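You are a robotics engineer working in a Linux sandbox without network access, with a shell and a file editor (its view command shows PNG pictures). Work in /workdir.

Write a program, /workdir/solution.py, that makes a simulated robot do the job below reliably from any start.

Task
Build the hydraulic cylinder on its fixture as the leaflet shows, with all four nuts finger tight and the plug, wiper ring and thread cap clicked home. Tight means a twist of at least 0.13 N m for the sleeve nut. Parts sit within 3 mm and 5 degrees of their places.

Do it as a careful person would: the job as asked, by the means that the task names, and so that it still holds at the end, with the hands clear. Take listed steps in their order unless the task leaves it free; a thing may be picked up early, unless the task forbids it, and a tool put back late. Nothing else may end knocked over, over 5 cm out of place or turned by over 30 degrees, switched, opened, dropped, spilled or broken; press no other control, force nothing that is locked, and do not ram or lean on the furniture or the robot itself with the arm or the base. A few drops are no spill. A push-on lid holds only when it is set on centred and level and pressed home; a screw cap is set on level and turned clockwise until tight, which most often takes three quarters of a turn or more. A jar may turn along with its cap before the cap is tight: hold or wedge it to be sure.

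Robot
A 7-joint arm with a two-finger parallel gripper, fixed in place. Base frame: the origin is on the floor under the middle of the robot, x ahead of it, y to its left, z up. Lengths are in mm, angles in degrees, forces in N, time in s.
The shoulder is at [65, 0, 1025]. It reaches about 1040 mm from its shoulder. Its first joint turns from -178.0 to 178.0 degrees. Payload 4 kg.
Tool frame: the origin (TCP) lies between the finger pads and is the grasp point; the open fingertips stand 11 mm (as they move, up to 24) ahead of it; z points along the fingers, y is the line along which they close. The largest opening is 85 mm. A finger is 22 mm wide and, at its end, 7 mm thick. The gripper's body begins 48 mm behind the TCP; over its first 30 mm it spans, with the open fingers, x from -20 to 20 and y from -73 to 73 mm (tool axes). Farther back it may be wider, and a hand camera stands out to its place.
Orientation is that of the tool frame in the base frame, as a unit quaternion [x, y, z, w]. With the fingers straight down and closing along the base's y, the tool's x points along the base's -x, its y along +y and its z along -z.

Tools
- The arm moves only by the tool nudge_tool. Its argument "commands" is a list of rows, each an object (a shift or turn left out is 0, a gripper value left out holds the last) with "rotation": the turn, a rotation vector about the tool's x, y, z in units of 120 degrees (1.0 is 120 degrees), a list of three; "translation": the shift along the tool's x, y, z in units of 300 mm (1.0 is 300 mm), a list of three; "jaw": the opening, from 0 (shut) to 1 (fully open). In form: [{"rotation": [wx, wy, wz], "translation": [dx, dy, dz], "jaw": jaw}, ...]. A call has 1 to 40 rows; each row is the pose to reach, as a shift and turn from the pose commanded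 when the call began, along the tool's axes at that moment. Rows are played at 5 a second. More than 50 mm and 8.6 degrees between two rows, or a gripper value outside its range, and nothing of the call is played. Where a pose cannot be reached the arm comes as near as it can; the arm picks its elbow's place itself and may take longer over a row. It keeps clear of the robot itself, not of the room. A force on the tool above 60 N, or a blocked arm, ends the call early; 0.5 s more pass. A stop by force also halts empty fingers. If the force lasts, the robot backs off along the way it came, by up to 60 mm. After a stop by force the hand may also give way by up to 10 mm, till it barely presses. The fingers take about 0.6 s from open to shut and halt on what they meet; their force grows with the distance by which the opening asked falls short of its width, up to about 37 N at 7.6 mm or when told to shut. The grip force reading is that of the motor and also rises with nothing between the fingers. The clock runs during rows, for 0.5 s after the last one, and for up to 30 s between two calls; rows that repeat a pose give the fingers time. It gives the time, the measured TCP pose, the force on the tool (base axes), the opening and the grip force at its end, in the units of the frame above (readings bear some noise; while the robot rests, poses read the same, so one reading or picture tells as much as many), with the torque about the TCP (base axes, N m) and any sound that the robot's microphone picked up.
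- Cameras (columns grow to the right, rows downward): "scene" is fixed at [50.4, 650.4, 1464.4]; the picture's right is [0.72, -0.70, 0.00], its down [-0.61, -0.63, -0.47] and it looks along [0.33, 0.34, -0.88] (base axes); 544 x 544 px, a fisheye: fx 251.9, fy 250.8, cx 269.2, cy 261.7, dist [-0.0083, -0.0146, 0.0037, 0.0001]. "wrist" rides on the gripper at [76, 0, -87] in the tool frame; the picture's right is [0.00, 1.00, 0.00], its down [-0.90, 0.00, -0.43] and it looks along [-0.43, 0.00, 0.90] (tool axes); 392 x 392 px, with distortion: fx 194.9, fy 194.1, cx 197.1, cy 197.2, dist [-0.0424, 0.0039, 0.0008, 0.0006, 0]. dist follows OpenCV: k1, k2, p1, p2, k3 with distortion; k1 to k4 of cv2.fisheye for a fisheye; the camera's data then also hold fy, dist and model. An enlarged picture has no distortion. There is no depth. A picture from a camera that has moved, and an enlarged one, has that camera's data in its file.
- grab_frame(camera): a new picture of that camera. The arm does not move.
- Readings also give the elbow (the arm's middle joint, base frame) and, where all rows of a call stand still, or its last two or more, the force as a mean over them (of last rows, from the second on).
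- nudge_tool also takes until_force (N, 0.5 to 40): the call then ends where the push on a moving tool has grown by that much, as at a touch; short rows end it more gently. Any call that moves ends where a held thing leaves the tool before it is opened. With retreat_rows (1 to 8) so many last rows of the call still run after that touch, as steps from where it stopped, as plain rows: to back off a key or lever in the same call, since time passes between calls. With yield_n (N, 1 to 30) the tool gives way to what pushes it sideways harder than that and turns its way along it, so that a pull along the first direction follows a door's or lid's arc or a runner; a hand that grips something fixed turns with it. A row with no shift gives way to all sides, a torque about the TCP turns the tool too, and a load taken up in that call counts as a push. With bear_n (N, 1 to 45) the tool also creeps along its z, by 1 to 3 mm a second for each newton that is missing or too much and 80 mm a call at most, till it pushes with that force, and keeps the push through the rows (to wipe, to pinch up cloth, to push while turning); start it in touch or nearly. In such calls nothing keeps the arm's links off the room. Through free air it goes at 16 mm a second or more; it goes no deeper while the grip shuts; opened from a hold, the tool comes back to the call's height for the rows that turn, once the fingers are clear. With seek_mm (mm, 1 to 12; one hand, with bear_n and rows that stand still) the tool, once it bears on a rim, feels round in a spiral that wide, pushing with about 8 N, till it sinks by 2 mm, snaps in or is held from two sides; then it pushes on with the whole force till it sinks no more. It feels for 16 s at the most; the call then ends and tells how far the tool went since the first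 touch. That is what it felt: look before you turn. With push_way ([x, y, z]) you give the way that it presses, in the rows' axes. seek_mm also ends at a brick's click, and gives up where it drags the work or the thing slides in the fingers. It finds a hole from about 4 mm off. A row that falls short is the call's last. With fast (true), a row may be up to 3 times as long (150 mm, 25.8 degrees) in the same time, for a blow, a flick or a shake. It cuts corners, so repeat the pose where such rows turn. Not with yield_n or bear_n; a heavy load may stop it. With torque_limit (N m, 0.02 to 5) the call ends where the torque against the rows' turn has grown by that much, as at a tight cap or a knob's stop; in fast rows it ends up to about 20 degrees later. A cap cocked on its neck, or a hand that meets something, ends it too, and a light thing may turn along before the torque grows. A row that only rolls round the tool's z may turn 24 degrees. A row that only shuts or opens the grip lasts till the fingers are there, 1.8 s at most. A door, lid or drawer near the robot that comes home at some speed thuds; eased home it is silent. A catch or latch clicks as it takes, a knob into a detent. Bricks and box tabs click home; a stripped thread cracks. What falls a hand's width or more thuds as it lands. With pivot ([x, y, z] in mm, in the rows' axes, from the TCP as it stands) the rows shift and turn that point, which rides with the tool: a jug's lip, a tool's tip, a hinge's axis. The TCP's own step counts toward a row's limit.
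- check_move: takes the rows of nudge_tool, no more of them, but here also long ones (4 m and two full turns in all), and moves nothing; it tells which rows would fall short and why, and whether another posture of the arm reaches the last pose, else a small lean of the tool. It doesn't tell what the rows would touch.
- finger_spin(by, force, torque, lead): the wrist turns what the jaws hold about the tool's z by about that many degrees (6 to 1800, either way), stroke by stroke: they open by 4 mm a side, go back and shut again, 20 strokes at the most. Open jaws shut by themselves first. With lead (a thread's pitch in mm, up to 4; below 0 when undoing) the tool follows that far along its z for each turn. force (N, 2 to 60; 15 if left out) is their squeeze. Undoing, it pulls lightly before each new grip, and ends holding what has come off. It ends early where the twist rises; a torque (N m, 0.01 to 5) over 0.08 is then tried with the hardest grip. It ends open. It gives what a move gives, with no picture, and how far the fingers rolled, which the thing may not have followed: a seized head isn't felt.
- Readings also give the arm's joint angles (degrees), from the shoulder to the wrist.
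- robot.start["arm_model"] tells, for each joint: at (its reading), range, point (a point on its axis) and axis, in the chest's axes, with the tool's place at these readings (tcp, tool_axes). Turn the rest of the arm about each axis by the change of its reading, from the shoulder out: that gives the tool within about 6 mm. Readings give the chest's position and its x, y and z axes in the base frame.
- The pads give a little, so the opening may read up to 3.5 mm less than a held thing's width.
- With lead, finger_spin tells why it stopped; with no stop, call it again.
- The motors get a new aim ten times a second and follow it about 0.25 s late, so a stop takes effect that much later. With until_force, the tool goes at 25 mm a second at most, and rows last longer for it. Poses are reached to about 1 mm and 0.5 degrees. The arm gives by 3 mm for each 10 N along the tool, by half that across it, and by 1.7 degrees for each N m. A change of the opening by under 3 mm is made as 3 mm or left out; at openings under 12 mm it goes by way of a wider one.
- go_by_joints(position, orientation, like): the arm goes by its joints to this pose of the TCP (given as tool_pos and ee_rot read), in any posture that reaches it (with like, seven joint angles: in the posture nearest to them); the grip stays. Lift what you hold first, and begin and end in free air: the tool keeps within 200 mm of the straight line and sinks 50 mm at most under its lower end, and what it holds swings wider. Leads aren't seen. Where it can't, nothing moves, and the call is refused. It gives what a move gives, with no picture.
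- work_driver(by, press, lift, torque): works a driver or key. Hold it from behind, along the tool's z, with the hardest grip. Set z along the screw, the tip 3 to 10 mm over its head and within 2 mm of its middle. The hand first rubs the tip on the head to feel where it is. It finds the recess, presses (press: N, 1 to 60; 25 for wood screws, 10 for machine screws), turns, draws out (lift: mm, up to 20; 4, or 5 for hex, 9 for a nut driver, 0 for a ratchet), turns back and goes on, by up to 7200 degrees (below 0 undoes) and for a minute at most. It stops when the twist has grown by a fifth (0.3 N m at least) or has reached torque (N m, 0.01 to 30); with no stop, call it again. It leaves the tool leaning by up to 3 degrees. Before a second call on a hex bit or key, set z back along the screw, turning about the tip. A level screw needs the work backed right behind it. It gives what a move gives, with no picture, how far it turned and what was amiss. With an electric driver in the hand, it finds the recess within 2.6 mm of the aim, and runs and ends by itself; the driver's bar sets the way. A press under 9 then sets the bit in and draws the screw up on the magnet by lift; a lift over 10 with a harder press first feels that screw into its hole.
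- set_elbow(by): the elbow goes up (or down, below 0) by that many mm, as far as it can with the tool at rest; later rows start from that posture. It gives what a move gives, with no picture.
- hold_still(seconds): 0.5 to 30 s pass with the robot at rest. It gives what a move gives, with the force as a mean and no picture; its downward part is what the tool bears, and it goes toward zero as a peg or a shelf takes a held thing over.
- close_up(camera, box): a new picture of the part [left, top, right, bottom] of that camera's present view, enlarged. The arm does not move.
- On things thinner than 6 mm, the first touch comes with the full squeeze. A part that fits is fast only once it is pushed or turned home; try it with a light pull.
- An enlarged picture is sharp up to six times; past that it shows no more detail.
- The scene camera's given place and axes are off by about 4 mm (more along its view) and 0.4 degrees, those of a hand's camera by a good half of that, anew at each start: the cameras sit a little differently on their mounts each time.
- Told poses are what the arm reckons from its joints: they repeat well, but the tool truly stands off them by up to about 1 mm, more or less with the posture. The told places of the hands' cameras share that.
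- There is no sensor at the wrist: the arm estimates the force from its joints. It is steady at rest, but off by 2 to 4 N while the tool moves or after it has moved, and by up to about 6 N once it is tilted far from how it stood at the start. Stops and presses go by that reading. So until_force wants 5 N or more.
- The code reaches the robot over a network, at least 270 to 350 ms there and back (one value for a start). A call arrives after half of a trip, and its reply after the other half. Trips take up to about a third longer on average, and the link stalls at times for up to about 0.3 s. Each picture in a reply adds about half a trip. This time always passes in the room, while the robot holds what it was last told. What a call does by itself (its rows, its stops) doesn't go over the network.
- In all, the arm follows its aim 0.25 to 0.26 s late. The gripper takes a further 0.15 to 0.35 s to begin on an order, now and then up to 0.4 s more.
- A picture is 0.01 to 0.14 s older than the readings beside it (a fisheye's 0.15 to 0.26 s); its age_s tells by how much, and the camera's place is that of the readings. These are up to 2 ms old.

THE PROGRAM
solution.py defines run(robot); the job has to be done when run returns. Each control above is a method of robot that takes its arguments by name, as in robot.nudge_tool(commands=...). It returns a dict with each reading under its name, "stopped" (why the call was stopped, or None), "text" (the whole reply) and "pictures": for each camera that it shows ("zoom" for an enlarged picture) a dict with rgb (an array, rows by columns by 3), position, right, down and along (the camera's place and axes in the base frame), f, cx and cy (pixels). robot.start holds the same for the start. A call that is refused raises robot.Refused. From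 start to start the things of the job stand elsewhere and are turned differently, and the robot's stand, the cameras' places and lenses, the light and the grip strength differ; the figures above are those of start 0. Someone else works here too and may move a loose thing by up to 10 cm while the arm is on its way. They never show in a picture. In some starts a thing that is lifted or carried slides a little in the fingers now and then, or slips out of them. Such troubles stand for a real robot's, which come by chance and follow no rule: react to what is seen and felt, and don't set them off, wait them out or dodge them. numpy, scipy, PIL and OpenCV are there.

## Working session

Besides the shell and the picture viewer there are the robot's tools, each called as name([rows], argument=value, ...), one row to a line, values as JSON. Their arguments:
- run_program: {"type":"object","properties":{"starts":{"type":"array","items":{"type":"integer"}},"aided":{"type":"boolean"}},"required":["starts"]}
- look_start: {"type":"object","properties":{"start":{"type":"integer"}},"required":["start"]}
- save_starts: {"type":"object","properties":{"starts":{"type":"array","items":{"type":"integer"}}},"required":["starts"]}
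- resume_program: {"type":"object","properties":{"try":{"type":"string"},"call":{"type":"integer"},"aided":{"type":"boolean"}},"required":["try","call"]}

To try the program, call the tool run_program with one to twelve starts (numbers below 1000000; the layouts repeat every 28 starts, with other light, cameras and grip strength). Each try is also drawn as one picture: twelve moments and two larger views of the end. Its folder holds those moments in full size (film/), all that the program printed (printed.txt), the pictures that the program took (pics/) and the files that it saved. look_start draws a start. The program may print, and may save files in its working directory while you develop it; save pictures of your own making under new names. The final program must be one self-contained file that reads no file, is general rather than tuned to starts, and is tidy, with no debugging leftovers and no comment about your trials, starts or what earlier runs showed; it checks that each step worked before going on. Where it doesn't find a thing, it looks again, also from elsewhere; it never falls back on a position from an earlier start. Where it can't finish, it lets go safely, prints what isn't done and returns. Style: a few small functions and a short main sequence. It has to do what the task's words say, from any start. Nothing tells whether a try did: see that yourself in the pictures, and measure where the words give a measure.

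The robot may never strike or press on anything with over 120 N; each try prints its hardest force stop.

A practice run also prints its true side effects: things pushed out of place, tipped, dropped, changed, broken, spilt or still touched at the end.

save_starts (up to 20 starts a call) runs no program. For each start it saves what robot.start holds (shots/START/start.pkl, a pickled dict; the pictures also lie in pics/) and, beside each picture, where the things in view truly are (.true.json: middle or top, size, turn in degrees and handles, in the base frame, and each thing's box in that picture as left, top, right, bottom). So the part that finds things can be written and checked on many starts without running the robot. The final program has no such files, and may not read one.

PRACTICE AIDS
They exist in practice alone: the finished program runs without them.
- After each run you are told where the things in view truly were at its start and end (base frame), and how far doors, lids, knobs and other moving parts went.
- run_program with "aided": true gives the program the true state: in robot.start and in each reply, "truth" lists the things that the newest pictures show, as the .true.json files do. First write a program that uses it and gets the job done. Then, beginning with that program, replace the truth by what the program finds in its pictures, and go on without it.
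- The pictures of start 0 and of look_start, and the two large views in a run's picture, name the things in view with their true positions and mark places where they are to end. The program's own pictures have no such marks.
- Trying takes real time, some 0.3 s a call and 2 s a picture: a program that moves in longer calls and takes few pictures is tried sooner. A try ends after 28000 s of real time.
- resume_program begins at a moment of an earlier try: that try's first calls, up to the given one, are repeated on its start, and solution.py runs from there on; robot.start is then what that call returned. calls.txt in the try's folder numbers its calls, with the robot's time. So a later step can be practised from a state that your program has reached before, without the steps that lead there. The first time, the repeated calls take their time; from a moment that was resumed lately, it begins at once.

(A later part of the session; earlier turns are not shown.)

run_program(starts=[252,253,254,255,256,257,258,259,260,261,262,263])

```text
start 252: the program ran to its end; ended at 1577 s after 472 calls; force stops 0; side effects: none; picture: runs/066_start252/film.png
truly, at the start (base frame, mm): barrel seal middle [330.0, 515.0, 754.0], turned -65.0 degrees; cylinder barrel middle [332.0, 683.0, 775.0], turned 36.0 degrees; piston rod middle [197.0, 617.0, 808.0], turned 124.0 degrees; stop tube middle [255.0, 545.0, 751.0], turned 169.0 degrees; gland bush middle [372.0, 759.0, 749.0], turned 56.0 degrees; head cap middle [598.0, 245.0, 754.0], turned -108.0 degrees; sleeve nut middle [448.0, 356.0, 750.0], turned 174.0 degrees; sleeve nut middle [507.0, 283.0, 750.0], turned 103.0 degrees; sleeve nut middle [718.0, 238.0, 750.0], turned -11.0 degrees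; sleeve nut middle [346.0, 320.0, 750.0], turned 151.0 degrees; wiper ring middle [415.0, 508.0, 745.0], turned -113.0 degrees; port plug middle [736.0, 301.0, 750.0], turned 11.0 degrees; thread cap middle [461.0, 203.0, 749.0], turned 43.0 degrees; seal rest middle [330.0, 515.0, 746.0], turned -65.0 degrees
truly, at the end (base frame, mm): cylinder barrel middle [495.0, 439.0, 812.0], turned 3.0 degrees; piston rod middle [495.0, 439.0, 852.0], turned 87.0 degrees; head cap middle [495.0, 439.0, 870.0], turned -135.0 degrees; sleeve nut middle [452.0, 439.0, 882.0], turned 70.0 degrees; sleeve nut middle [495.0, 481.0, 882.0], turned -6.0 degrees; sleeve nut middle [537.0, 439.0, 882.0], turned -168.0 degrees; sleeve nut middle [495.0, 396.0, 882.0], turned -11.0 degrees; wiper ring middle [495.0, 439.0, 889.0], turned -158.0 degrees; thread cap middle [495.0, 439.0, 916.0], turned 58.0 degrees; seal rest middle [331.0, 515.0, 746.0], turned -65.0 degrees
the head cap did not sit well in the fingers; trying again
The cylinder is built.

start 253: the program ran to its end; ended at 1589 s after 489 calls; force stops 0; side effects: none; picture: runs/066_start253/film.png
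truly, at the start (base frame, mm): barrel seal middle [302.0, 387.0, 754.0], turned -64.0 degrees; cylinder barrel middle [298.0, 620.0, 775.0], turned 49.0 degrees; piston rod middle [180.0, 656.0, 808.0], turned 162.0 degrees; stop tube middle [411.0, 261.0, 751.0], turned -26.0 degrees; gland bush middle [485.0, 592.0, 749.0], turned 24.0 degrees; head cap middle [617.0, 527.0, 754.0], turned 13.0 degrees; sleeve nut middle [700.0, 251.0, 750.0], turned -61.0 degrees; sleeve nut middle [807.0, 266.0, 750.0], turned -80.0 degrees; sleeve nut middle [422.0, 520.0, 750.0], turned -94.0 degrees; sleeve nut middle [582.0, 187.0, 750.0], turned -148.0 degrees; wiper ring middle [755.0, 376.0, 745.0], turned -150.0 degrees; port plug middle [608.0, 328.0, 750.0], turned -85.0 degrees; thread cap middle [609.0, 238.0, 749.0], turned 151.0 degrees; seal rest middle [302.0, 387.0, 746.0], turned -64.0 degrees
truly, at the end (base frame, mm): barrel seal middle [495.0, 439.0, 774.0], turned -93.0 degrees; cylinder barrel middle [495.0, 439.0, 812.0], turned 18.0 degrees; piston rod middle [495.0, 439.0, 852.0], turned 125.0 degrees; head cap middle [495.0, 439.0, 870.0], turned 45.0 degrees; sleeve nut middle [537.0, 439.0, 882.0], turned 133.0 degrees; sleeve nut middle [495.0, 481.0, 882.0], turned 62.0 degrees; sleeve nut middle [495.0, 396.0, 882.0], turned -6.0 degrees; sleeve nut middle [452.0, 439.0, 882.0], turned 149.0 degrees; wiper ring middle [495.0, 439.0, 889.0], turned -147.0 degrees; port plug middle [553.0, 381.0, 779.0], turned -70.0 degrees; thread cap middle [495.0, 439.0, 916.0], turned 166.0 degrees; seal rest middle [302.0, 387.0, 746.0], turned -64.0 degrees
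the sleeve nut slipped out; trying again
the wiper ring slipped out; trying again
The cylinder is built.

start 254: the program ran to its end; ended at 1401 s after 400 calls; force stops 0; side effects: none; picture: runs/066_start254/film.png
truly, at the start (base frame, mm): barrel seal middle [224.0, 595.0, 754.0], turned -41.0 degrees; cylinder barrel middle [227.0, 389.0, 775.0], turned -119.0 degrees; piston rod middle [46.0, 696.0, 808.0], turned -25.0 degrees; stop tube middle [378.0, 582.0, 751.0], turned 92.0 degrees; gland bush middle [297.0, 646.0, 749.0], turned -123.0 degrees; head cap middle [448.0, 312.0, 754.0], turned -104.0 degrees; sleeve nut middle [455.0, 185.0, 750.0], turned 172.0 degrees; sleeve nut middle [287.0, 324.0, 750.0], turned 94.0 degrees; sleeve nut middle [467.0, 483.0, 750.0], turned -29.0 degrees; wiper ring middle [518.0, 193.0, 745.0], turned 52.0 degrees; port plug middle [520.0, 449.0, 750.0], turned -17.0 degrees; thread cap middle [529.0, 390.0, 749.0], turned -17.0 degrees; seal rest middle [224.0, 595.0, 746.0], turned -41.0 degrees
truly, at the end (base frame, mm): barrel seal middle [318.0, 474.0, 774.0], turned -84.0 degrees; cylinder barrel middle [318.0, 474.0, 812.0], turned -166.0 degrees; piston rod middle [318.0, 474.0, 852.0], turned -72.0 degrees; head cap middle [319.0, 474.0, 870.0], turned -135.0 degrees; sleeve nut middle [361.0, 474.0, 882.0], turned 133.0 degrees; sleeve nut middle [318.0, 431.0, 882.0], turned 51.0 degrees; sleeve nut middle [276.0, 474.0, 882.0], turned 19.0 degrees; sleeve nut middle [318.0, 516.0, 882.0], turned 175.0 degrees; wiper ring middle [319.0, 474.0, 889.0], turned 68.0 degrees; thread cap middle [318.0, 474.0, 916.0], turned -17.0 degrees; seal rest middle [224.0, 595.0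, 746.0], turned -40.0 degrees; cylinder leaflet middle [513.0, 688.0, 873.0], turned -43.0 degrees
The cylinder is built.

start 255: the program ran to its end; ended at 1541 s after 465 calls; force stops 0; side effects: none; picture: runs/066_start255/film.png
truly, at the start (base frame, mm): barrel seal middle [292.0, 383.0, 754.0], turned -69.0 degrees; cylinder barrel middle [126.0, 710.0, 775.0], turned -129.0 degrees; piston rod middle [125.0, 503.0, 808.0], turned 140.0 degrees; stop tube middle [219.0, 784.0, 751.0], turned -110.0 degrees; gland bush middle [351.0, 677.0, 749.0], turned -107.0 degrees; head cap middle [469.0, 578.0, 754.0], turned 163.0 degrees; sleeve nut middle [444.0, 235.0, 750.0], turned 26.0 degrees; sleeve nut middle [694.0, 318.0, 750.0], turned -58.0 degrees; sleeve nut middle [608.0, 466.0, 750.0], turned -122.0 degrees; sleeve nut middle [677.0, 236.0, 750.0], turned -118.0 degrees; wiper ring middle [554.0, 504.0, 745.0], turned 20.0 degrees; port plug middle [712.0, 409.0, 750.0], turned 167.0 degrees; thread cap middle [391.0, 316.0, 749.0], turned 2.0 degrees; seal rest middle [292.0, 383.0, 746.0], turned -69.0 degrees
truly, at the end (base frame, mm): barrel seal middle [424.0, 439.0, 774.0], turned -98.0 degrees; cylinder barrel middle [424.0, 439.0, 812.0], turned -176.0 degrees; piston rod middle [424.0, 439.0, 852.0], turned 97.0 degrees; head cap middle [424.0, 439.0, 870.0], turned 135.0 degrees; sleeve nut middle [467.0, 439.0, 882.0], turned -167.0 degrees; sleeve nut middle [382.0, 439.0, 882.0], turned -157.0 degrees; sleeve nut middle [424.0, 481.0, 882.0], turned 121.0 degrees; sleeve nut middle [424.0, 396.0, 882.0], turned 110.0 degrees; wiper ring middle [424.0, 439.0, 889.0], turned 20.0 degrees; port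 plug middle [482.0, 381.0, 779.0], turned 178.0 degrees; thread cap middle [424.0, 439.0, 916.0], turned 47.0 degrees; seal rest middle [292.0, 383.0, 746.0], turned -69.0 degrees
The cylinder is built.

start 256: the program ran to its end; ended at 1557 s after 454 calls; force stops 0; side effects: none; picture: runs/066_start256/film.png
truly, at the start (base frame, mm): barrel seal middle [244.0, 552.0, 754.0], turned -31.0 degrees; cylinder barrel middle [444.0, 602.0, 775.0], turned -40.0 degrees; piston rod middle [259.0, 706.0, 808.0], turned 133.0 degrees; stop tube middle [325.0, 396.0, 751.0], turned -29.0 degrees; gland bush middle [72.0, 611.0, 749.0], turned -14.0 degrees; head cap middle [776.0, 337.0, 754.0], turned -114.0 degrees; sleeve nut middle [588.0, 371.0, 750.0], turned 16.0 degrees; sleeve nut middle [557.0, 291.0, 750.0], turned 174.0 degrees; sleeve nut middle [377.0, 319.0, 750.0], turned 50.0 degrees; wiper ring middle [747.0, 193.0, 745.0], turned 98.0 degrees; port plug middle [555.0, 527.0, 750.0], turned 85.0 degrees; thread cap middle [584.0, 425.0, 749.0], turned 115.0 degrees; seal rest middle [244.0, 552.0, 746.0], turned -31.0 degrees
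truly, at the end (base frame, mm): cylinder barrel middle [424.0, 439.0, 812.0], turned -55.0 degrees; piston rod middle [425.0, 439.0, 852.0], turned 96.0 degrees; head cap middle [425.0, 439.0, 870.0], turned -45.0 degrees; sleeve nut middle [424.0, 396.0, 882.0], turned -127.0 degrees; sleeve nut middle [382.0, 439.0, 882.0], turned 85.0 degrees; sleeve nut middle [467.0, 439.0, 882.0], turned 134.0 degrees; sleeve nut middle [424.0, 481.0, 882.0], turned 1.0 degrees; wiper ring middle [425.0, 439.0, 889.0], turned 127.0 degrees; thread cap middle [425.0, 439.0, 916.0], turned 116.0 degrees; seal rest middle [244.0, 552.0, 746.0], turned -31.0 degrees
The cylinder is built.

start 257: the program ran to its end; ended at 1441 s after 417 calls; force stops 0; side effects: none; picture: runs/066_start257/film.png
truly, at the start (base frame, mm): barrel seal middle [197.0, 505.0, 754.0], turned -33.0 degrees; cylinder barrel middle [391.0, 778.0, 775.0], turned -26.0 degrees; piston rod middle [387.0, 585.0, 808.0], turned -75.0 degrees; stop tube middle [292.0, 652.0, 751.0], turned 30.0 degrees; gland bush middle [333.0, 383.0, 749.0], turned -163.0 degrees; head cap middle [741.0, 214.0, 754.0], turned -155.0 degrees; sleeve nut middle [433.0, 204.0, 750.0], turned -17.0 degrees; sleeve nut middle [294.0, 452.0, 750.0], turned -24.0 degrees; sleeve nut middle [585.0, 439.0, 750.0], turned 23.0 degrees; sleeve nut middle [505.0, 105.0, 750.0], turned 34.0 degrees; wiper ring middle [524.0, 156.0, 745.0], turned 53.0 degrees; port plug middle [372.0, 257.0, 750.0], turned -144.0 degrees; thread cap middle [511.0, 308.0, 749.0], turned 150.0 degrees; seal rest middle [197.0, 505.0, 746.0], turned -33.0 degrees
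truly, at the end (base frame, mm): barrel seal middle [424.0, 439.0, 774.0], turned -92.0 degrees; cylinder barrel middle [424.0, 439.0, 812.0], turned -51.0 degrees; piston rod middle [425.0, 439.0, 852.0], turned -85.0 degrees; head cap middle [424.0, 439.0, 870.0], turned -136.0 degrees; sleeve nut middle [382.0, 439.0, 882.0], turned -98.0 degrees; sleeve nut middle [424.0, 481.0, 882.0], turned 119.0 degrees; sleeve nut middle [424.0, 396.0, 882.0], turned -131.0 degrees; sleeve nut middle [467.0, 439.0, 882.0], turned -104.0 degrees; wiper ring middle [424.0, 439.0, 889.0], turned 83.0 degrees; thread cap middle [425.0, 439.0, 916.0], turned 166.0 degrees; seal rest middle [197.0, 505.0, 746.0], turned -33.0 degrees
The cylinder is built.

start 258: the program ran to its end; ended at 66 s after 32 calls; force stops 0; side effects: none; picture: runs/066_start258/film.png
truly, at the start (base frame, mm): barrel seal middle [214.0, 470.0, 754.0], turned -39.0 degrees; cylinder barrel middle [253.0, 386.0, 775.0], turned -65.0 degrees; piston rod middle [71.0, 594.0, 808.0], turned -39.0 degrees; stop tube middle [164.0, 397.0, 751.0], turned 47.0 degrees; gland bush middle [170.0, 629.0, 749.0], turned 9.0 degrees; head cap middle [291.0, 572.0, 754.0], turned -35.0 degrees; sleeve nut middle [272.0, 306.0, 750.0], turned -47.0 degrees; sleeve nut middle [537.0, 174.0, 750.0], turned 54.0 degrees; sleeve nut middle [459.0, 218.0, 750.0], turned -149.0 degrees; sleeve nut middle [650.0, 391.0, 750.0], turned 104.0 degrees; wiper ring middle [362.0, 206.0, 745.0], turned -86.0 degrees; thread cap middle [492.0, 242.0, 749.0], turned -169.0 degrees; seal rest middle [214.0, 470.0, 746.0], turned -39.0 degrees
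truly, at the end (base frame, mm): barrel seal middle [214.0, 470.0, 754.0], turned -39.0 degrees; cylinder barrel middle [253.0, 386.0, 775.0], turned -65.0 degrees; piston rod middle [71.0, 594.0, 808.0], turned -39.0 degrees; stop tube middle [164.0, 397.0, 751.0], turned 47.0 degrees; gland bush middle [170.0, 629.0, 749.0], turned 9.0 degrees; head cap middle [291.0, 572.0, 754.0], turned -35.0 degrees; sleeve nut middle [272.0, 306.0, 750.0], turned -47.0 degrees; sleeve nut middle [537.0, 174.0, 750.0], turned 54.0 degrees; sleeve nut middle [459.0, 218.0, 750.0], turned -149.0 degrees; wiper ring middle [362.0, 206.0, 745.0], turned -86.0 degrees; port plug middle [513.0, 471.0, 750.0], turned -24.0 degrees; thread cap middle [492.0, 242.0, 749.0], turned -169.0 degrees; seal rest middle [214.0, 470.0, 746.0], turned -39.0 degrees
Stopped: the arm fell short of a pose. Not done: port plug, barrel seal, cylinder barrel, piston rod, stop tube, gland bush, head cap, sleeve nut, sleeve nut, sleeve nut, sleeve nut, wiper ring, thread cap, tidying up.

start 259: the program ran to its end; ended at 1777 s after 523 calls; force stops 0; side effects: none; picture: runs/066_start259/film.png
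truly, at the start (base frame, mm): barrel seal middle [215.0, 485.0, 754.0], turned -17.0 degrees; cylinder barrel middle [212.0, 625.0, 775.0], turned 40.0 degrees; piston rod middle [354.0, 617.0, 808.0], turned -139.0 degrees; stop tube middle [327.0, 417.0, 751.0], turned 174.0 degrees; gland bush middle [240.0, 742.0, 749.0], turned -114.0 degrees; head cap middle [654.0, 94.0, 754.0], turned 34.0 degrees; sleeve nut middle [528.0, 306.0, 750.0], turned 80.0 degrees; sleeve nut middle [432.0, 238.0, 750.0], turned 142.0 degrees; sleeve nut middle [743.0, 406.0, 750.0], turned 145.0 degrees; wiper ring middle [429.0, 315.0, 745.0], turned 27.0 degrees; port plug middle [727.0, 161.0, 750.0], turned 107.0 degrees; thread cap middle [542.0, 183.0, 749.0], turned 129.0 degrees; seal rest middle [215.0, 485.0, 746.0], turned -17.0 degrees
truly, at the end (base frame, mm): barrel seal middle [460.0, 474.0, 774.0], turned -91.0 degrees; cylinder barrel middle [460.0, 474.0, 812.0], turned 7.0 degrees; piston rod middle [460.0, 474.0, 852.0], turned -152.0 degrees; head cap middle [459.0, 474.0, 870.0], turned 45.0 degrees; sleeve nut middle [459.0, 516.0, 882.0], turned -61.0 degrees; sleeve nut middle [459.0, 432.0, 882.0], turned -9.0 degrees; sleeve nut middle [417.0, 474.0, 882.0], turned 25.0 degrees; sleeve nut middle [502.0, 474.0, 882.0], turned -47.0 degrees; wiper ring middle [459.0, 474.0, 889.0], turned 42.0 degrees; thread cap middle [460.0, 474.0, 916.0], turned 154.0 degrees; seal rest middle [215.0, 485.0, 746.0], turned -17.0 degrees
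the head cap slipped out; trying again
the head cap slipped out; trying again
the head cap slipped out; trying again
the head cap did not sit well in the fingers; trying again
the head cap slipped out; trying again
The cylinder is built.

start 260: the program ran to its end; ended at 1647 s after 486 calls; force stops 0; side effects: none; picture: runs/066_start260/film.png
truly, at the start (base frame, mm): barrel seal middle [408.0, 389.0, 754.0], turned -63.0 degrees; cylinder barrel middle [637.0, 90.0, 775.0], turned 171.0 degrees; piston rod middle [491.0, 581.0, 808.0], turned -91.0 degrees; stop tube middle [688.0, 280.0, 751.0], turned 136.0 degrees; gland bush middle [698.0, 412.0, 749.0], turned -112.0 degrees; head cap middle [736.0, -13.0, 754.0], turned -121.0 degrees; sleeve nut middle [420.0, 282.0, 750.0], turned -112.0 degrees; sleeve nut middle [637.0, 253.0, 750.0], turned 100.0 degrees; sleeve nut middle [609.0, -77.0, 750.0], turned -1.0 degrees; sleeve nut middle [466.0, -2.0, 750.0], turned -32.0 degrees; wiper ring middle [457.0, 132.0, 745.0], turned 64.0 degrees; thread cap middle [428.0, 79.0, 749.0], turned 71.0 degrees; seal rest middle [408.0, 389.0, 746.0], turned -63.0 degrees
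truly, at the end (base frame, mm): cylinder barrel middle [560.0, 260.0, 812.0], turned 169.0 degrees; piston rod middle [561.0, 260.0, 852.0], turned -81.0 degrees; head cap middle [560.0, 260.0, 870.0], turned 179.0 degrees; sleeve nut middle [590.0, 290.0, 882.0], turned 18.0 degrees; sleeve nut middle [530.0, 230.0, 882.0], turned -49.0 degrees; sleeve nut middle [530.0, 290.0, 882.0], turned -74.0 degrees; sleeve nut middle [590.0, 230.0, 882.0], turned 147.0 degrees; wiper ring middle [560.0, 260.0, 889.0], turned 48.0 degrees; thread cap middle [561.0, 260.0, 916.0], turned 57.0 degrees; seal rest middle [408.0, 389.0, 746.0], turned -63.0 degrees
the piston rod slipped out; trying again
the head cap did not sit well in the fingers; trying again
The cylinder is built.

start 261: the program ran to its end; ended at 1467 s after 425 calls; force stops 0; side effects: none; picture: runs/066_start261/film.png
truly, at the start (base frame, mm): barrel seal middle [186.0, 560.0, 754.0], turned -67.0 degrees; cylinder barrel middle [61.0, 562.0, 775.0], turned -77.0 degrees; piston rod middle [317.0, 329.0, 808.0], turned 114.0 degrees; stop tube middle [408.0, 542.0, 751.0], turned 80.0 degrees; gland bush middle [297.0, 684.0, 749.0], turned -1.0 degrees; head cap middle [531.0, 143.0, 754.0], turned -39.0 degrees; sleeve nut middle [275.0, 374.0, 750.0], turned 116.0 degrees; sleeve nut middle [361.0, 194.0, 750.0], turned -104.0 degrees; sleeve nut middle [223.0, 357.0, 750.0], turned -90.0 degrees; sleeve nut middle [429.0, 259.0, 750.0], turned -102.0 degrees; wiper ring middle [580.0, 419.0, 745.0], turned -94.0 degrees; port plug middle [580.0, 272.0, 750.0], turned -51.0 degrees; thread cap middle [507.0, 345.0, 749.0], turned 0.0 degrees
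truly, at the end (base frame, mm): barrel seal middle [354.0, 439.0, 774.0], turned -85.0 degrees; cylinder barrel middle [354.0, 439.0, 812.0], turned -124.0 degrees; piston rod middle [354.0, 439.0, 852.0], turned 111.0 degrees; head cap middle [354.0, 439.0, 870.0], turned -45.0 degrees; sleeve nut middle [354.0, 396.0, 882.0], turned -65.0 degrees; sleeve nut middle [311.0, 438.0, 882.0], turned 149.0 degrees; sleeve nut middle [354.0, 481.0, 882.0], turned 61.0 degrees; sleeve nut middle [396.0, 438.0, 882.0], turned 76.0 degrees; wiper ring middle [354.0, 439.0, 889.0], turned -52.0 degrees; thread cap middle [354.0, 439.0, 916.0], turned 10.0 degrees; seal rest middle [186.0, 560.0, 746.0], turned -67.0 degrees
the fingers did not close on the gland bush; trying again
The cylinder is built.

start 262: the program ran to its end; ended at 1438 s after 410 calls; force stops 0; side effects: none; picture: runs/066_start262/film.png
truly, at the start (base frame, mm): barrel seal middle [136.0, 588.0, 754.0], turned -59.0 degrees; cylinder barrel middle [-17.0, 569.0, 775.0], turned 156.0 degrees; piston rod middle [253.0, 771.0, 808.0], turned -31.0 degrees; stop tube middle [190.0, 379.0, 751.0], turned 131.0 degrees; head cap middle [381.0, 231.0, 754.0], turned -129.0 degrees; sleeve nut middle [201.0, 322.0, 750.0], turned 42.0 degrees; sleeve nut middle [151.0, 484.0, 750.0], turned -127.0 degrees; sleeve nut middle [509.0, 363.0, 750.0], turned 119.0 degrees; sleeve nut middle [522.0, 208.0, 750.0], turned 102.0 degrees; wiper ring middle [423.0, 345.0, 745.0], turned -91.0 degrees; port plug middle [449.0, 442.0, 750.0], turned -64.0 degrees; thread cap middle [259.0, 366.0, 749.0], turned -175.0 degrees
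truly, at the end (base frame, mm): barrel seal middle [283.0, 510.0, 774.0], turned -86.0 degrees; cylinder barrel middle [283.0, 509.0, 812.0], turned 110.0 degrees; piston rod middle [283.0, 510.0, 852.0], turned -64.0 degrees; head cap middle [283.0, 510.0, 870.0], turned -135.0 degrees; sleeve nut middle [283.0, 552.0, 882.0], turned -120.0 degrees; sleeve nut middle [325.0, 509.0, 882.0], turned 13.0 degrees; sleeve nut middle [283.0, 467.0, 882.0], turned -6.0 degrees; sleeve nut middle [240.0, 509.0, 882.0], turned 27.0 degrees; wiper ring middle [283.0, 510.0, 889.0], turned -91.0 degrees; port plug middle [341.0, 451.0, 779.0], turned -63.0 degrees; thread cap middle [283.0, 509.0, 916.0], turned -159.0 degrees; seal rest middle [136.0, 588.0, 746.0], turned -59.0 degrees
The cylinder is built.

start 263: the program ran to its end; ended at 1640 s after 487 calls; force stops 0; side effects: none; picture: runs/066_start263/film.png
truly, at the start (base frame, mm): barrel seal middle [241.0, 399.0, 754.0], turned -55.0 degrees; cylinder barrel middle [598.0, 273.0, 775.0], turned -57.0 degrees; piston rod middle [499.0, 565.0, 808.0], turned 55.0 degrees; stop tube middle [310.0, 309.0, 751.0], turned 112.0 degrees; gland bush middle [309.0, 559.0, 749.0], turned 77.0 degrees; head cap middle [574.0, 468.0, 754.0], turned -67.0 degrees; sleeve nut middle [609.0, 88.0, 750.0], turned 140.0 degrees; sleeve nut middle [676.0, 136.0, 750.0], turned -123.0 degrees; sleeve nut middle [652.0, 412.0, 750.0], turned 127.0 degrees; sleeve nut middle [634.0, 177.0, 750.0], turned 140.0 degrees; wiper ring middle [767.0, 224.0, 745.0], turned -6.0 degrees; port plug middle [549.0, 203.0, 750.0], turned -5.0 degrees; thread cap middle [621.0, 330.0, 749.0], turned 154.0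 degrees
truly, at the end (base frame, mm): barrel seal middle [459.0, 404.0, 774.0], turned -85.0 degrees; cylinder barrel middle [459.0, 403.0, 812.0], turned -46.0 degrees; piston rod middle [460.0, 403.0, 852.0], turned 142.0 degrees; head cap middle [460.0, 404.0, 870.0], turned -45.0 degrees; sleeve nut middle [502.0, 403.0, 882.0], turned 12.0 degrees; sleeve nut middle [417.0, 403.0, 882.0], turned 147.0 degrees; sleeve nut middle [459.0, 361.0, 882.0], turned -6.0 degrees; sleeve nut middle [459.0, 446.0, 882.0], turned 58.0 degrees; wiper ring middle [460.0, 404.0, 889.0], turned 21.0 degrees; thread cap middle [460.0, 403.0, 916.0], turned 171.0 degrees; seal rest middle [241.0, 399.0, 746.0], turned -55.0 degrees
the piston rod slipped out; trying again
The cylinder is built.
```

```bash
cd /workdir; cmp solution.py dev/final_v5.py; cat runs/066_start258/calls.txt | tr '\n' ';'; ls runs/066_start258/pics
```

```text
1 5.9 s go_by_joints;2 6.3 s close_up;3 9.1 s nudge_tool;4 9.5 s close_up;5 14.7 s nudge_tool;6 15.0 s close_up;7 17.3 s set_elbow;8 20.2 s nudge_tool;9 20.6 s close_up;10 23.8 s nudge_tool;11 24.2 s close_up;12 27.4 s nudge_tool;13 27.8 s close_up;14 30.1 s set_elbow;15 33.0 s nudge_tool;16 33.3 s close_up;17 37.9 s set_elbow;18 44.0 s nudge_tool;19 46.2 s nudge_tool;20 47.5 s nudge_tool;21 54.4 s nudge_tool;22 54.8 s close_up;23 58.4 s nudge_tool;24 59.5 s nudge_tool;25 60.9 s nudge_tool;26 62.0 s nudge_tool;27 63.4 s nudge_tool;28 64.5 s nudge_tool;29 65.9 s nudge_tool;000_scene.json
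000_scene.png
000_wrist.json
000_wrist.png
003_zoom.json
003_zoom.png
005_zoom.json
005_zoom.png
008_zoom.json
008_zoom.png
012_zoom.json
012_zoom.png
014_zoom.json
014_zoom.png
017_zoom.json
017_zoom.png
021_zoom.json
021_zoom.png
029_zoom.json
029_zoom.png
```

View /workdir/runs/066_start258/film.png

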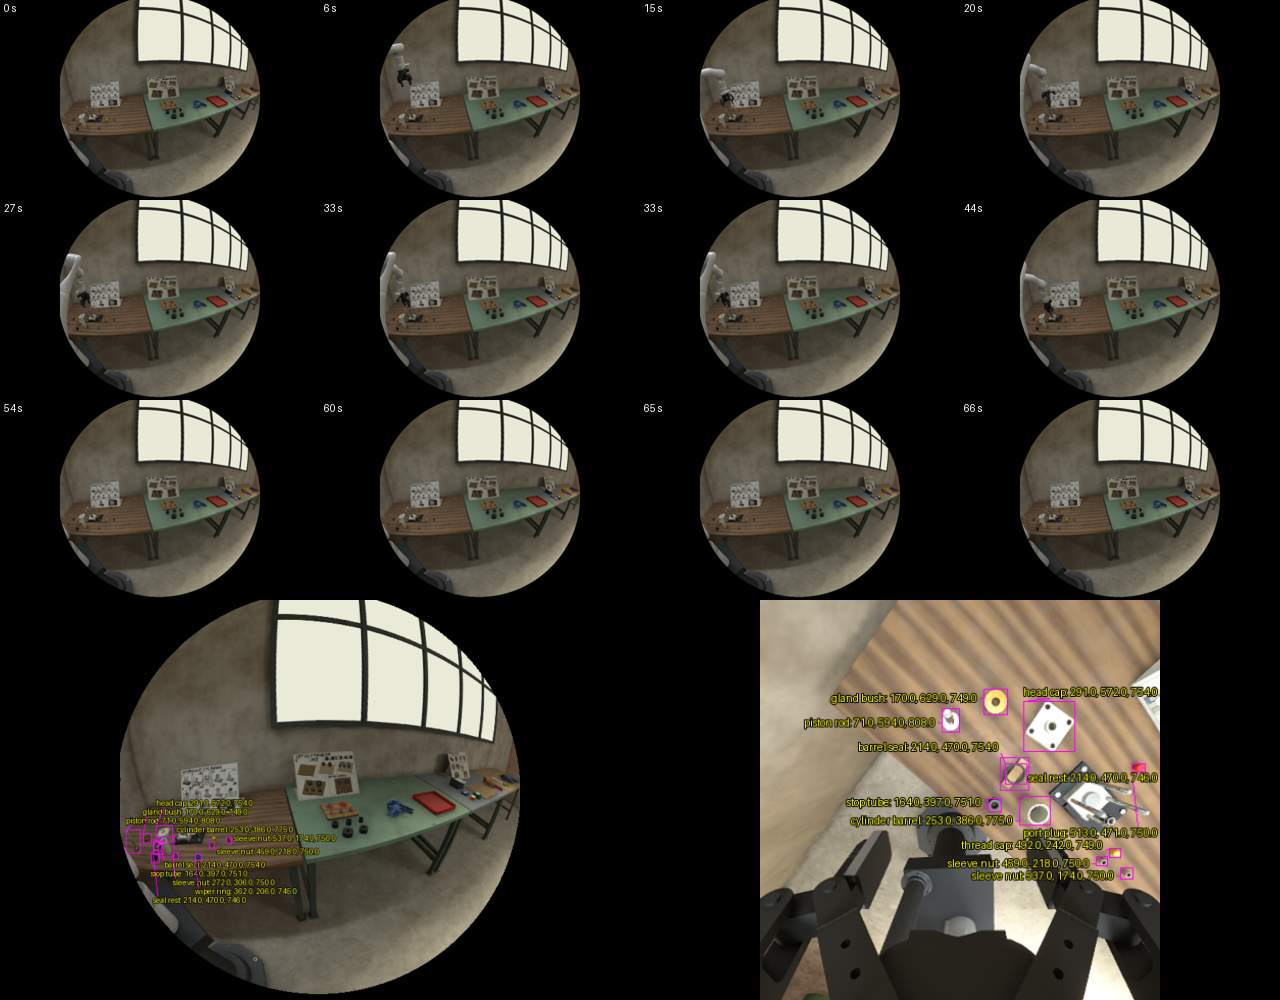

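```bash
cd /workdir && ls src dev && cat src/c_arm.py && cat dev/mk.sh && cat dev/main.py && cat dev/aid.py
```

```text
dev:
aid.py
anom.py
cfg.py
db.pk
db.py
ds.py
e1.py
e10.py
e11.py
e12.py
e13.py
e14.py
e15.py
e16.py
e17.py
e18.py
e19.py
e2.py
e20.py
e21.py
e22.py
e23.py
e24.py
e25.py
e26.py
e27.py
e28.py
e29.py
e3.py
e30.py
e4.py
e5.py
e6.py
e7.py
e8.py
e9.py
ef.py
fallen.pk
final.py
final_v1.py
final_v2.py
final_v3.py
final_v4.py
final_v5.py
fing.py
fitfix.py
fitparts.py
held.py
lay.py
ld.py
lg.sh
lg2.sh
lib0.py
lib1.py
m142.png
m142b.png
m221.png
m233.png
m27.png
m44.png
m53.png
m55.png
m61.png
main.py
mk.sh
mkres.py
mont.py
oracle.py
pv.py
res.py
sheet0.py
slips.py
slips2.py
sm.py
src_v2
src_v3
src_v4
src_v5
src_v5a
sub.py
t1.py
t10.py
t11.py
t12.py
t13.py
t14.py
t15.py
t16.py
t2.py
t3.py
t4.py
t40.py
t41.py
t42.py
t43.py
t44.py
t45.py
t46.py
t47.py
t48.py
t49.py
t5.py
t50.py
t51.py
t52.py
t53.py
t54.py
t55.py
t56.py
t57.py
t58.py
t59.py
t6.py
t60.py
t61.py
t62.py
t63.py
t7.py
t8.py
t9.py
tri.py
wrap.py
x0.py
zs.py

src:
a_geometry.py
b_vision.py
c_arm.py
d_find.py
d_parts.py
e_bench.py
f_handle.py
g_build.py

# ---------------------------------------------------------------- the arm

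SHOULDER = np.array([60, 0, 1025.0])
UPPER_ARM, FOREARM, WRIST_LENGTH, ARM_REACH = 421, 314, 310, 716
CAMERA = frame((76, 0, -87), (0, -25.45, 0)) @ frame(turn=(0, 0, 90))
OPEN, CARRYING, HIGH = 85, 990, 1080


def heading(point):
    return np.degrees(np.arctan2(point[1] - SHOULDER[1], point[0] - SHOULDER[0]))


def polar(angle, radius, height):
    return (SHOULDER[0], SHOULDER[1], height) + radius * direction(angle)


def roll(tool):
    """About the last joint's angle: the tool's yaw against the arm's heading."""
    return wrap(yaw_of(tool) - heading(apply(tool, (0, 0, -WRIST_LENGTH))))


def overreach(tool):
    """How far the pose has to come inward to be reached with a bent elbow."""
    wrist = apply(tool, (0, 0, -WRIST_LENGTH)) - SHOULDER
    return norm(wrist[:2]) - np.sqrt(ARM_REACH ** 2 - wrist[2] ** 2)


def within_reach(tool):
    inward = -direction(heading(apply(tool, (0, 0, -WRIST_LENGTH))))
    return frame(inward * max(overreach(tool), 0)) @ tool


def reachable(tool):
    """Whether the pose leaves all joints some play, with the elbow up and the wrist bent downward."""
    wrist = apply(tool, (0, 0, -WRIST_LENGTH))
    span = norm(wrist - SHOULDER)
    if overreach(tool) > 0.1 or span < 320 or abs(roll(tool)) > 130:
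        return False
    pitch = (np.arcsin((SHOULDER[2] - wrist[2]) / span)
             + np.arccos((FOREARM ** 2 + span ** 2 - UPPER_ARM ** 2) / (2 * FOREARM * span)))
    forearm = upright(wrist, heading(wrist)) @ frame(turn=(0, np.degrees(pitch), 0))
    ahead, _, up = (inv(forearm) @ tool)[:3, 2]
    return ahead > -0.33 and up < -0.15


def backed(tool, by):
    return within_reach(tool @ frame((0, 0, -by)))


def facing(point, yaw, lean, distance, above=0):
    """The tool pose from which the camera sees `point` so many degrees above the picture's middle."""
    tool = pointing((0, 0, 0), yaw, lean)
    return frame(point - apply(tool @ CAMERA @ frame(turn=(above, 0, 0)), (0, 0, distance))) @ tool


def between(start, end, step=45.0, turn=8.0):
    """Poses along the straight way from start to end."""
    shift, spin = end[:3, 3] - start[:3, 3], turn_of(inv(start) @ end)
    count = int(max(norm(shift) / step, norm(spin) / turn)) + 1
    return [frame(shift * i / count) @ start @ frame(turn=spin * i / count) for i in range(1, count + 1)]


def swing(start, end, wrist):
    """Poses from start to end round the robot, turning the way that the last joint, now at `wrist`, allows."""
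    def split(tool):
        level = upright((0, 0, 0), -yaw_of(tool)) @ tool @ frame(turn=(-180, 0, 0))
        return np.r_[heading(tool[:3, 3]), norm((tool[:3, 3] - SHOULDER)[:2]), tool[2, 3], 0, turn_of(level)]

    def join(values):
        return upright(polar(*values[:3]), values[3]) @ frame(turn=values[4:]) @ frame(turn=(180, 0, 0))

    a, b = split(start), split(end)
    for values, tool, joint in ((a, start, wrist), (b, end, roll(end))):
        values[3] = values[0] + joint + wrap(yaw_of(tool) - values[0] - joint)
    change = b - a
    length = np.hypot(np.radians(change[0]) * max(a[1], b[1]), norm(change[1:3]))
    steps = np.linspace(a, b, int(max(length / 44, norm(change[3:]) / 7.8)) + 2)[1:]
    poses = [start] + [within_reach(join(values)) for values in steps]
    return [pose for pair in zip(poses, poses[1:]) for pose in between(*pair)]


def lookout(angle):
    return pointing(polar(angle, 460, HIGH + 50), angle, 10)


class Arm:
    """Moves the robot in the base frame and takes pictures."""

    def __init__(self, robot):
        self.robot, self.model = robot, robot.start["arm_model"]
        self.lens = robot.start["pictures"]["wrist"]
        self.mount, self.clicked = np.eye(4), False
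        self.note(robot.start)

    def note(self, reply, aim=None):
        """Takes the readings. The commanded pose isn't told, so `aim` follows the measured one gently."""
        self.reply, self.gap = reply, reply["finger_gap"]
        for sound in re.findall("snap|click|pop", str(reply.get("heard"))):
            self.clicked = sound != "pop"
        self.tool = self.aim = frame(reply["tool_pos"], Rotation.from_quat(reply["ee_rot"]).as_rotvec(degrees=True))
        if aim is not None and not reply["stopped"]:
            miss = inv(aim) @ self.tool
            if norm(miss[:3, 3]) < 1.6 and norm(turn_of(miss)) < 1.5:
                self.aim = aim @ frame(0.25 * miss[:3, 3], 0.25 * turn_of(miss))
        return reply

    def posture(self, tool):
        """Joint angles that reach the pose with the elbow up."""
        def miss(angles):
            pose = np.eye(4)
            pose[:3] = np.column_stack([*self.model["tool_axes"], self.model["tcp"]])
            joints = list(zip(angles, self.model["at"], self.model["point"], self.model["axis"]))
            for angle, at, point, axis in reversed(joints):
                pose = frame(point, np.multiply(axis, angle - at)) @ frame(np.negative(point)) @ pose
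            off = inv(tool) @ frame(self.reply["chest position"]) @ pose
            return np.r_[off[:3, 3], 5 * turn_of(off), 0.05 * angles[2]]

        return least_squares(miss, [heading(tool[:3, 3]), 40, 0, 70, 0, 70, roll(tool)]).x

    def unfold(self, tool):
        """Goes to a pose in free air by the joints, which puts the elbow up. False if there is no way."""
        try:
            self.note(self.robot.go_by_joints(position=tool[:3, 3].tolist(), like=self.posture(tool).tolist(),
                                              orientation=Rotation.from_matrix(tool[:3, :3]).as_quat().tolist()))
        except self.robot.Refused:
            return False
        return True

    def play(self, poses, jaw=None, **options):
        """Plays the poses as rows. False if the call was stopped."""
        while poses:
            poses, rows = between(self.aim, poses[0]) + poses[1:], []
            for pose in poses[:40]:
                change = inv(self.aim) @ pose
                if norm(turn_of(change)) > 160:
                    break
                rows.append({"translation": (change[:3, 3] / 300).tolist(),
                             "rotation": (turn_of(change) / 120).tolist(),
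                             **({} if jaw is None else {"jaw": float(np.clip(jaw / OPEN, 0, 1))})})
            if self.note(self.robot.nudge_tool(commands=rows, **options), poses[len(rows) - 1])["stopped"]:
                return False
            poses = poses[len(rows):]
        return True

    def move(self, tool, step=45.0, **options):
        return self.play(between(self.aim, tool, step), **options)

    def travel(self, tool, height, jaw=None):
        """Goes up to `height`, over to the pose and down to it. Where the joints run out, it starts anew high up."""
        for height in (height, HIGH, height):
            if abs(self.reply["joint angles"][2]) > 25:
                self.note(self.robot.set_elbow(by=300), self.aim)
            up, over = (within_reach(raised(pose, max(height - pose[2, 3], 0))) for pose in (self.aim, tool))
            rise = between(self.aim, up) + [up] if norm(up - self.aim) > 1 else []
            sink = between(over, tool) if over[2, 3] > tool[2, 3] + 1 else []
            if not self.play(rise + swing(up, over, self.reply["joint angles"][6]) + [over] + sink, jaw):
                raise (Lost if "left the tool" in self.reply["stopped"] else Failed)(self.reply["stopped"])
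            if norm(self.tool[:3, 3] - tool[:3, 3]) < 8 and norm(turn_of(inv(tool) @ self.tool)) < 3:
                return
            LOG('    SHORT')
            self.shift(max(HIGH - self.tool[2, 3], 0))
            self.unfold(lookout(heading(self.tool[:3, 3])))
        raise Failed("the arm fell short of a pose")

    def shift(self, height, step=20.0, **options):
        """Goes straight up or down."""
        return self.move(within_reach(raised(self.aim, height)), step, **options)

    def jaws(self, gap):
        self.play([self.aim] * 3, gap)

    def look(self, point, radius):
        """A picture of what lies within `radius` of `point`."""
        x, y, depth = apply(inv(self.tool @ CAMERA @ self.mount), point)
        lens, slope = self.lens, np.array([x, y]) / max(depth, 1)
        middle = slope * lens["f"] * (1 + lens["dist"][0] * min(slope @ slope, 2)) + (lens["cx"], lens["cy"])
        size = min(lens["rgb"].shape[:2])
        half = int(np.clip(radius * lens["f"] / max(depth, 1) * np.sqrt(1 + slope @ slope), size / 12, size / 2))
        left, top = (int(v) for v in np.clip(middle - half, 0, size - 2 * half))
        reply = self.robot.close_up(camera="wrist", box=[left, top, left + 2 * half, top + 2 * half])
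        return Picture(reply["pictures"]["zoom"], self.tool, self.gap, self.mount)

cd /workdir; cat src/*.py dev/wrap.py "$@" > solution.py
def run(robot):
    global SPY
    SPY=Spy(robot)
    try: build(SPY)
    except Exception: LOG('FAILED CRASH',_tb.format_exc()); print('CRASH')
def DBG(*a): pass
def _near(arm,part,r=60):
    ts=[t for t in arm.robot._last or [] if t['name']==part.name and norm(t['centre']-part.middle)<r]
    return min(ts,key=lambda t:norm(t['centre']-part.middle),default=None)
def TRUE(arm,bench,part):
    if arm.robot._last is not None and part.name in ('port plug','barrel seal','gland bush','wiper ring','thread cap'): look_at(arm,part)
    for t in arm.robot._last or []:
        p=apply(inv(bench.fixture),t['centre'])
        if t['name'] in SHAPES and norm(p[:2])<100 and p[2]>30 and (t is _near(arm,part) or 1<t['tilt']<179): LOG('    TRUE',t['name'],(p-(0,0,SHAPES[t['name']].height/2)).round(1).tolist(),'tilt',t['tilt'])
def HELD(arm,bench,part,held):
    look_at(arm,part); t=_near(arm,part)
    if t: LOG('    HELD',part.name,(apply(inv(arm.tool),t['centre'])-apply(held,(0,0,part.shape.height/2))).round(1).tolist(),'tilt',t['tilt'],round(part.tilt))
def FOUND(bench,found):
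    for p in found:
        if bench.arm.robot._last and _near(bench.arm,p,20) is None: LOG('    FALSE',p.name,round(p.tilt),round(p.score,2))
def MEASURED(bench,part,matches,best):
    t=_near(bench.arm,best)
    LOG('    measured',part.name,[(round(m.tilt),round(float(m.score),2)) for m in matches],'true',t and (t['tilt'],(best.middle-t['centre']).round(1).tolist()),'at',apply(inv(bench.fixture),best.middle).round().tolist())
def SLID(arm,grasp,drop,share):
    t=_near(arm,grasp.part)
    LOG('    HELD',grasp.part.name,t and (apply(inv(arm.tool),t['centre'])-apply(grasp.held,(0,0,grasp.part.shape.height/2))).round(1).tolist(),'tilt',t and t['tilt'],round(grasp.part.tilt),'slid',round(drop,1),round(share,2))
def PERCHED(bench,name,best):
    t=best and _near(bench.arm,best)
    LOG('    perched',name,best and (apply(inv(bench.fixture),best.middle).round().tolist(),round(best.tilt),round(best.score,2)),'true',t and (t['tilt'],(best.middle-t['centre']).round(1).tolist()))
```

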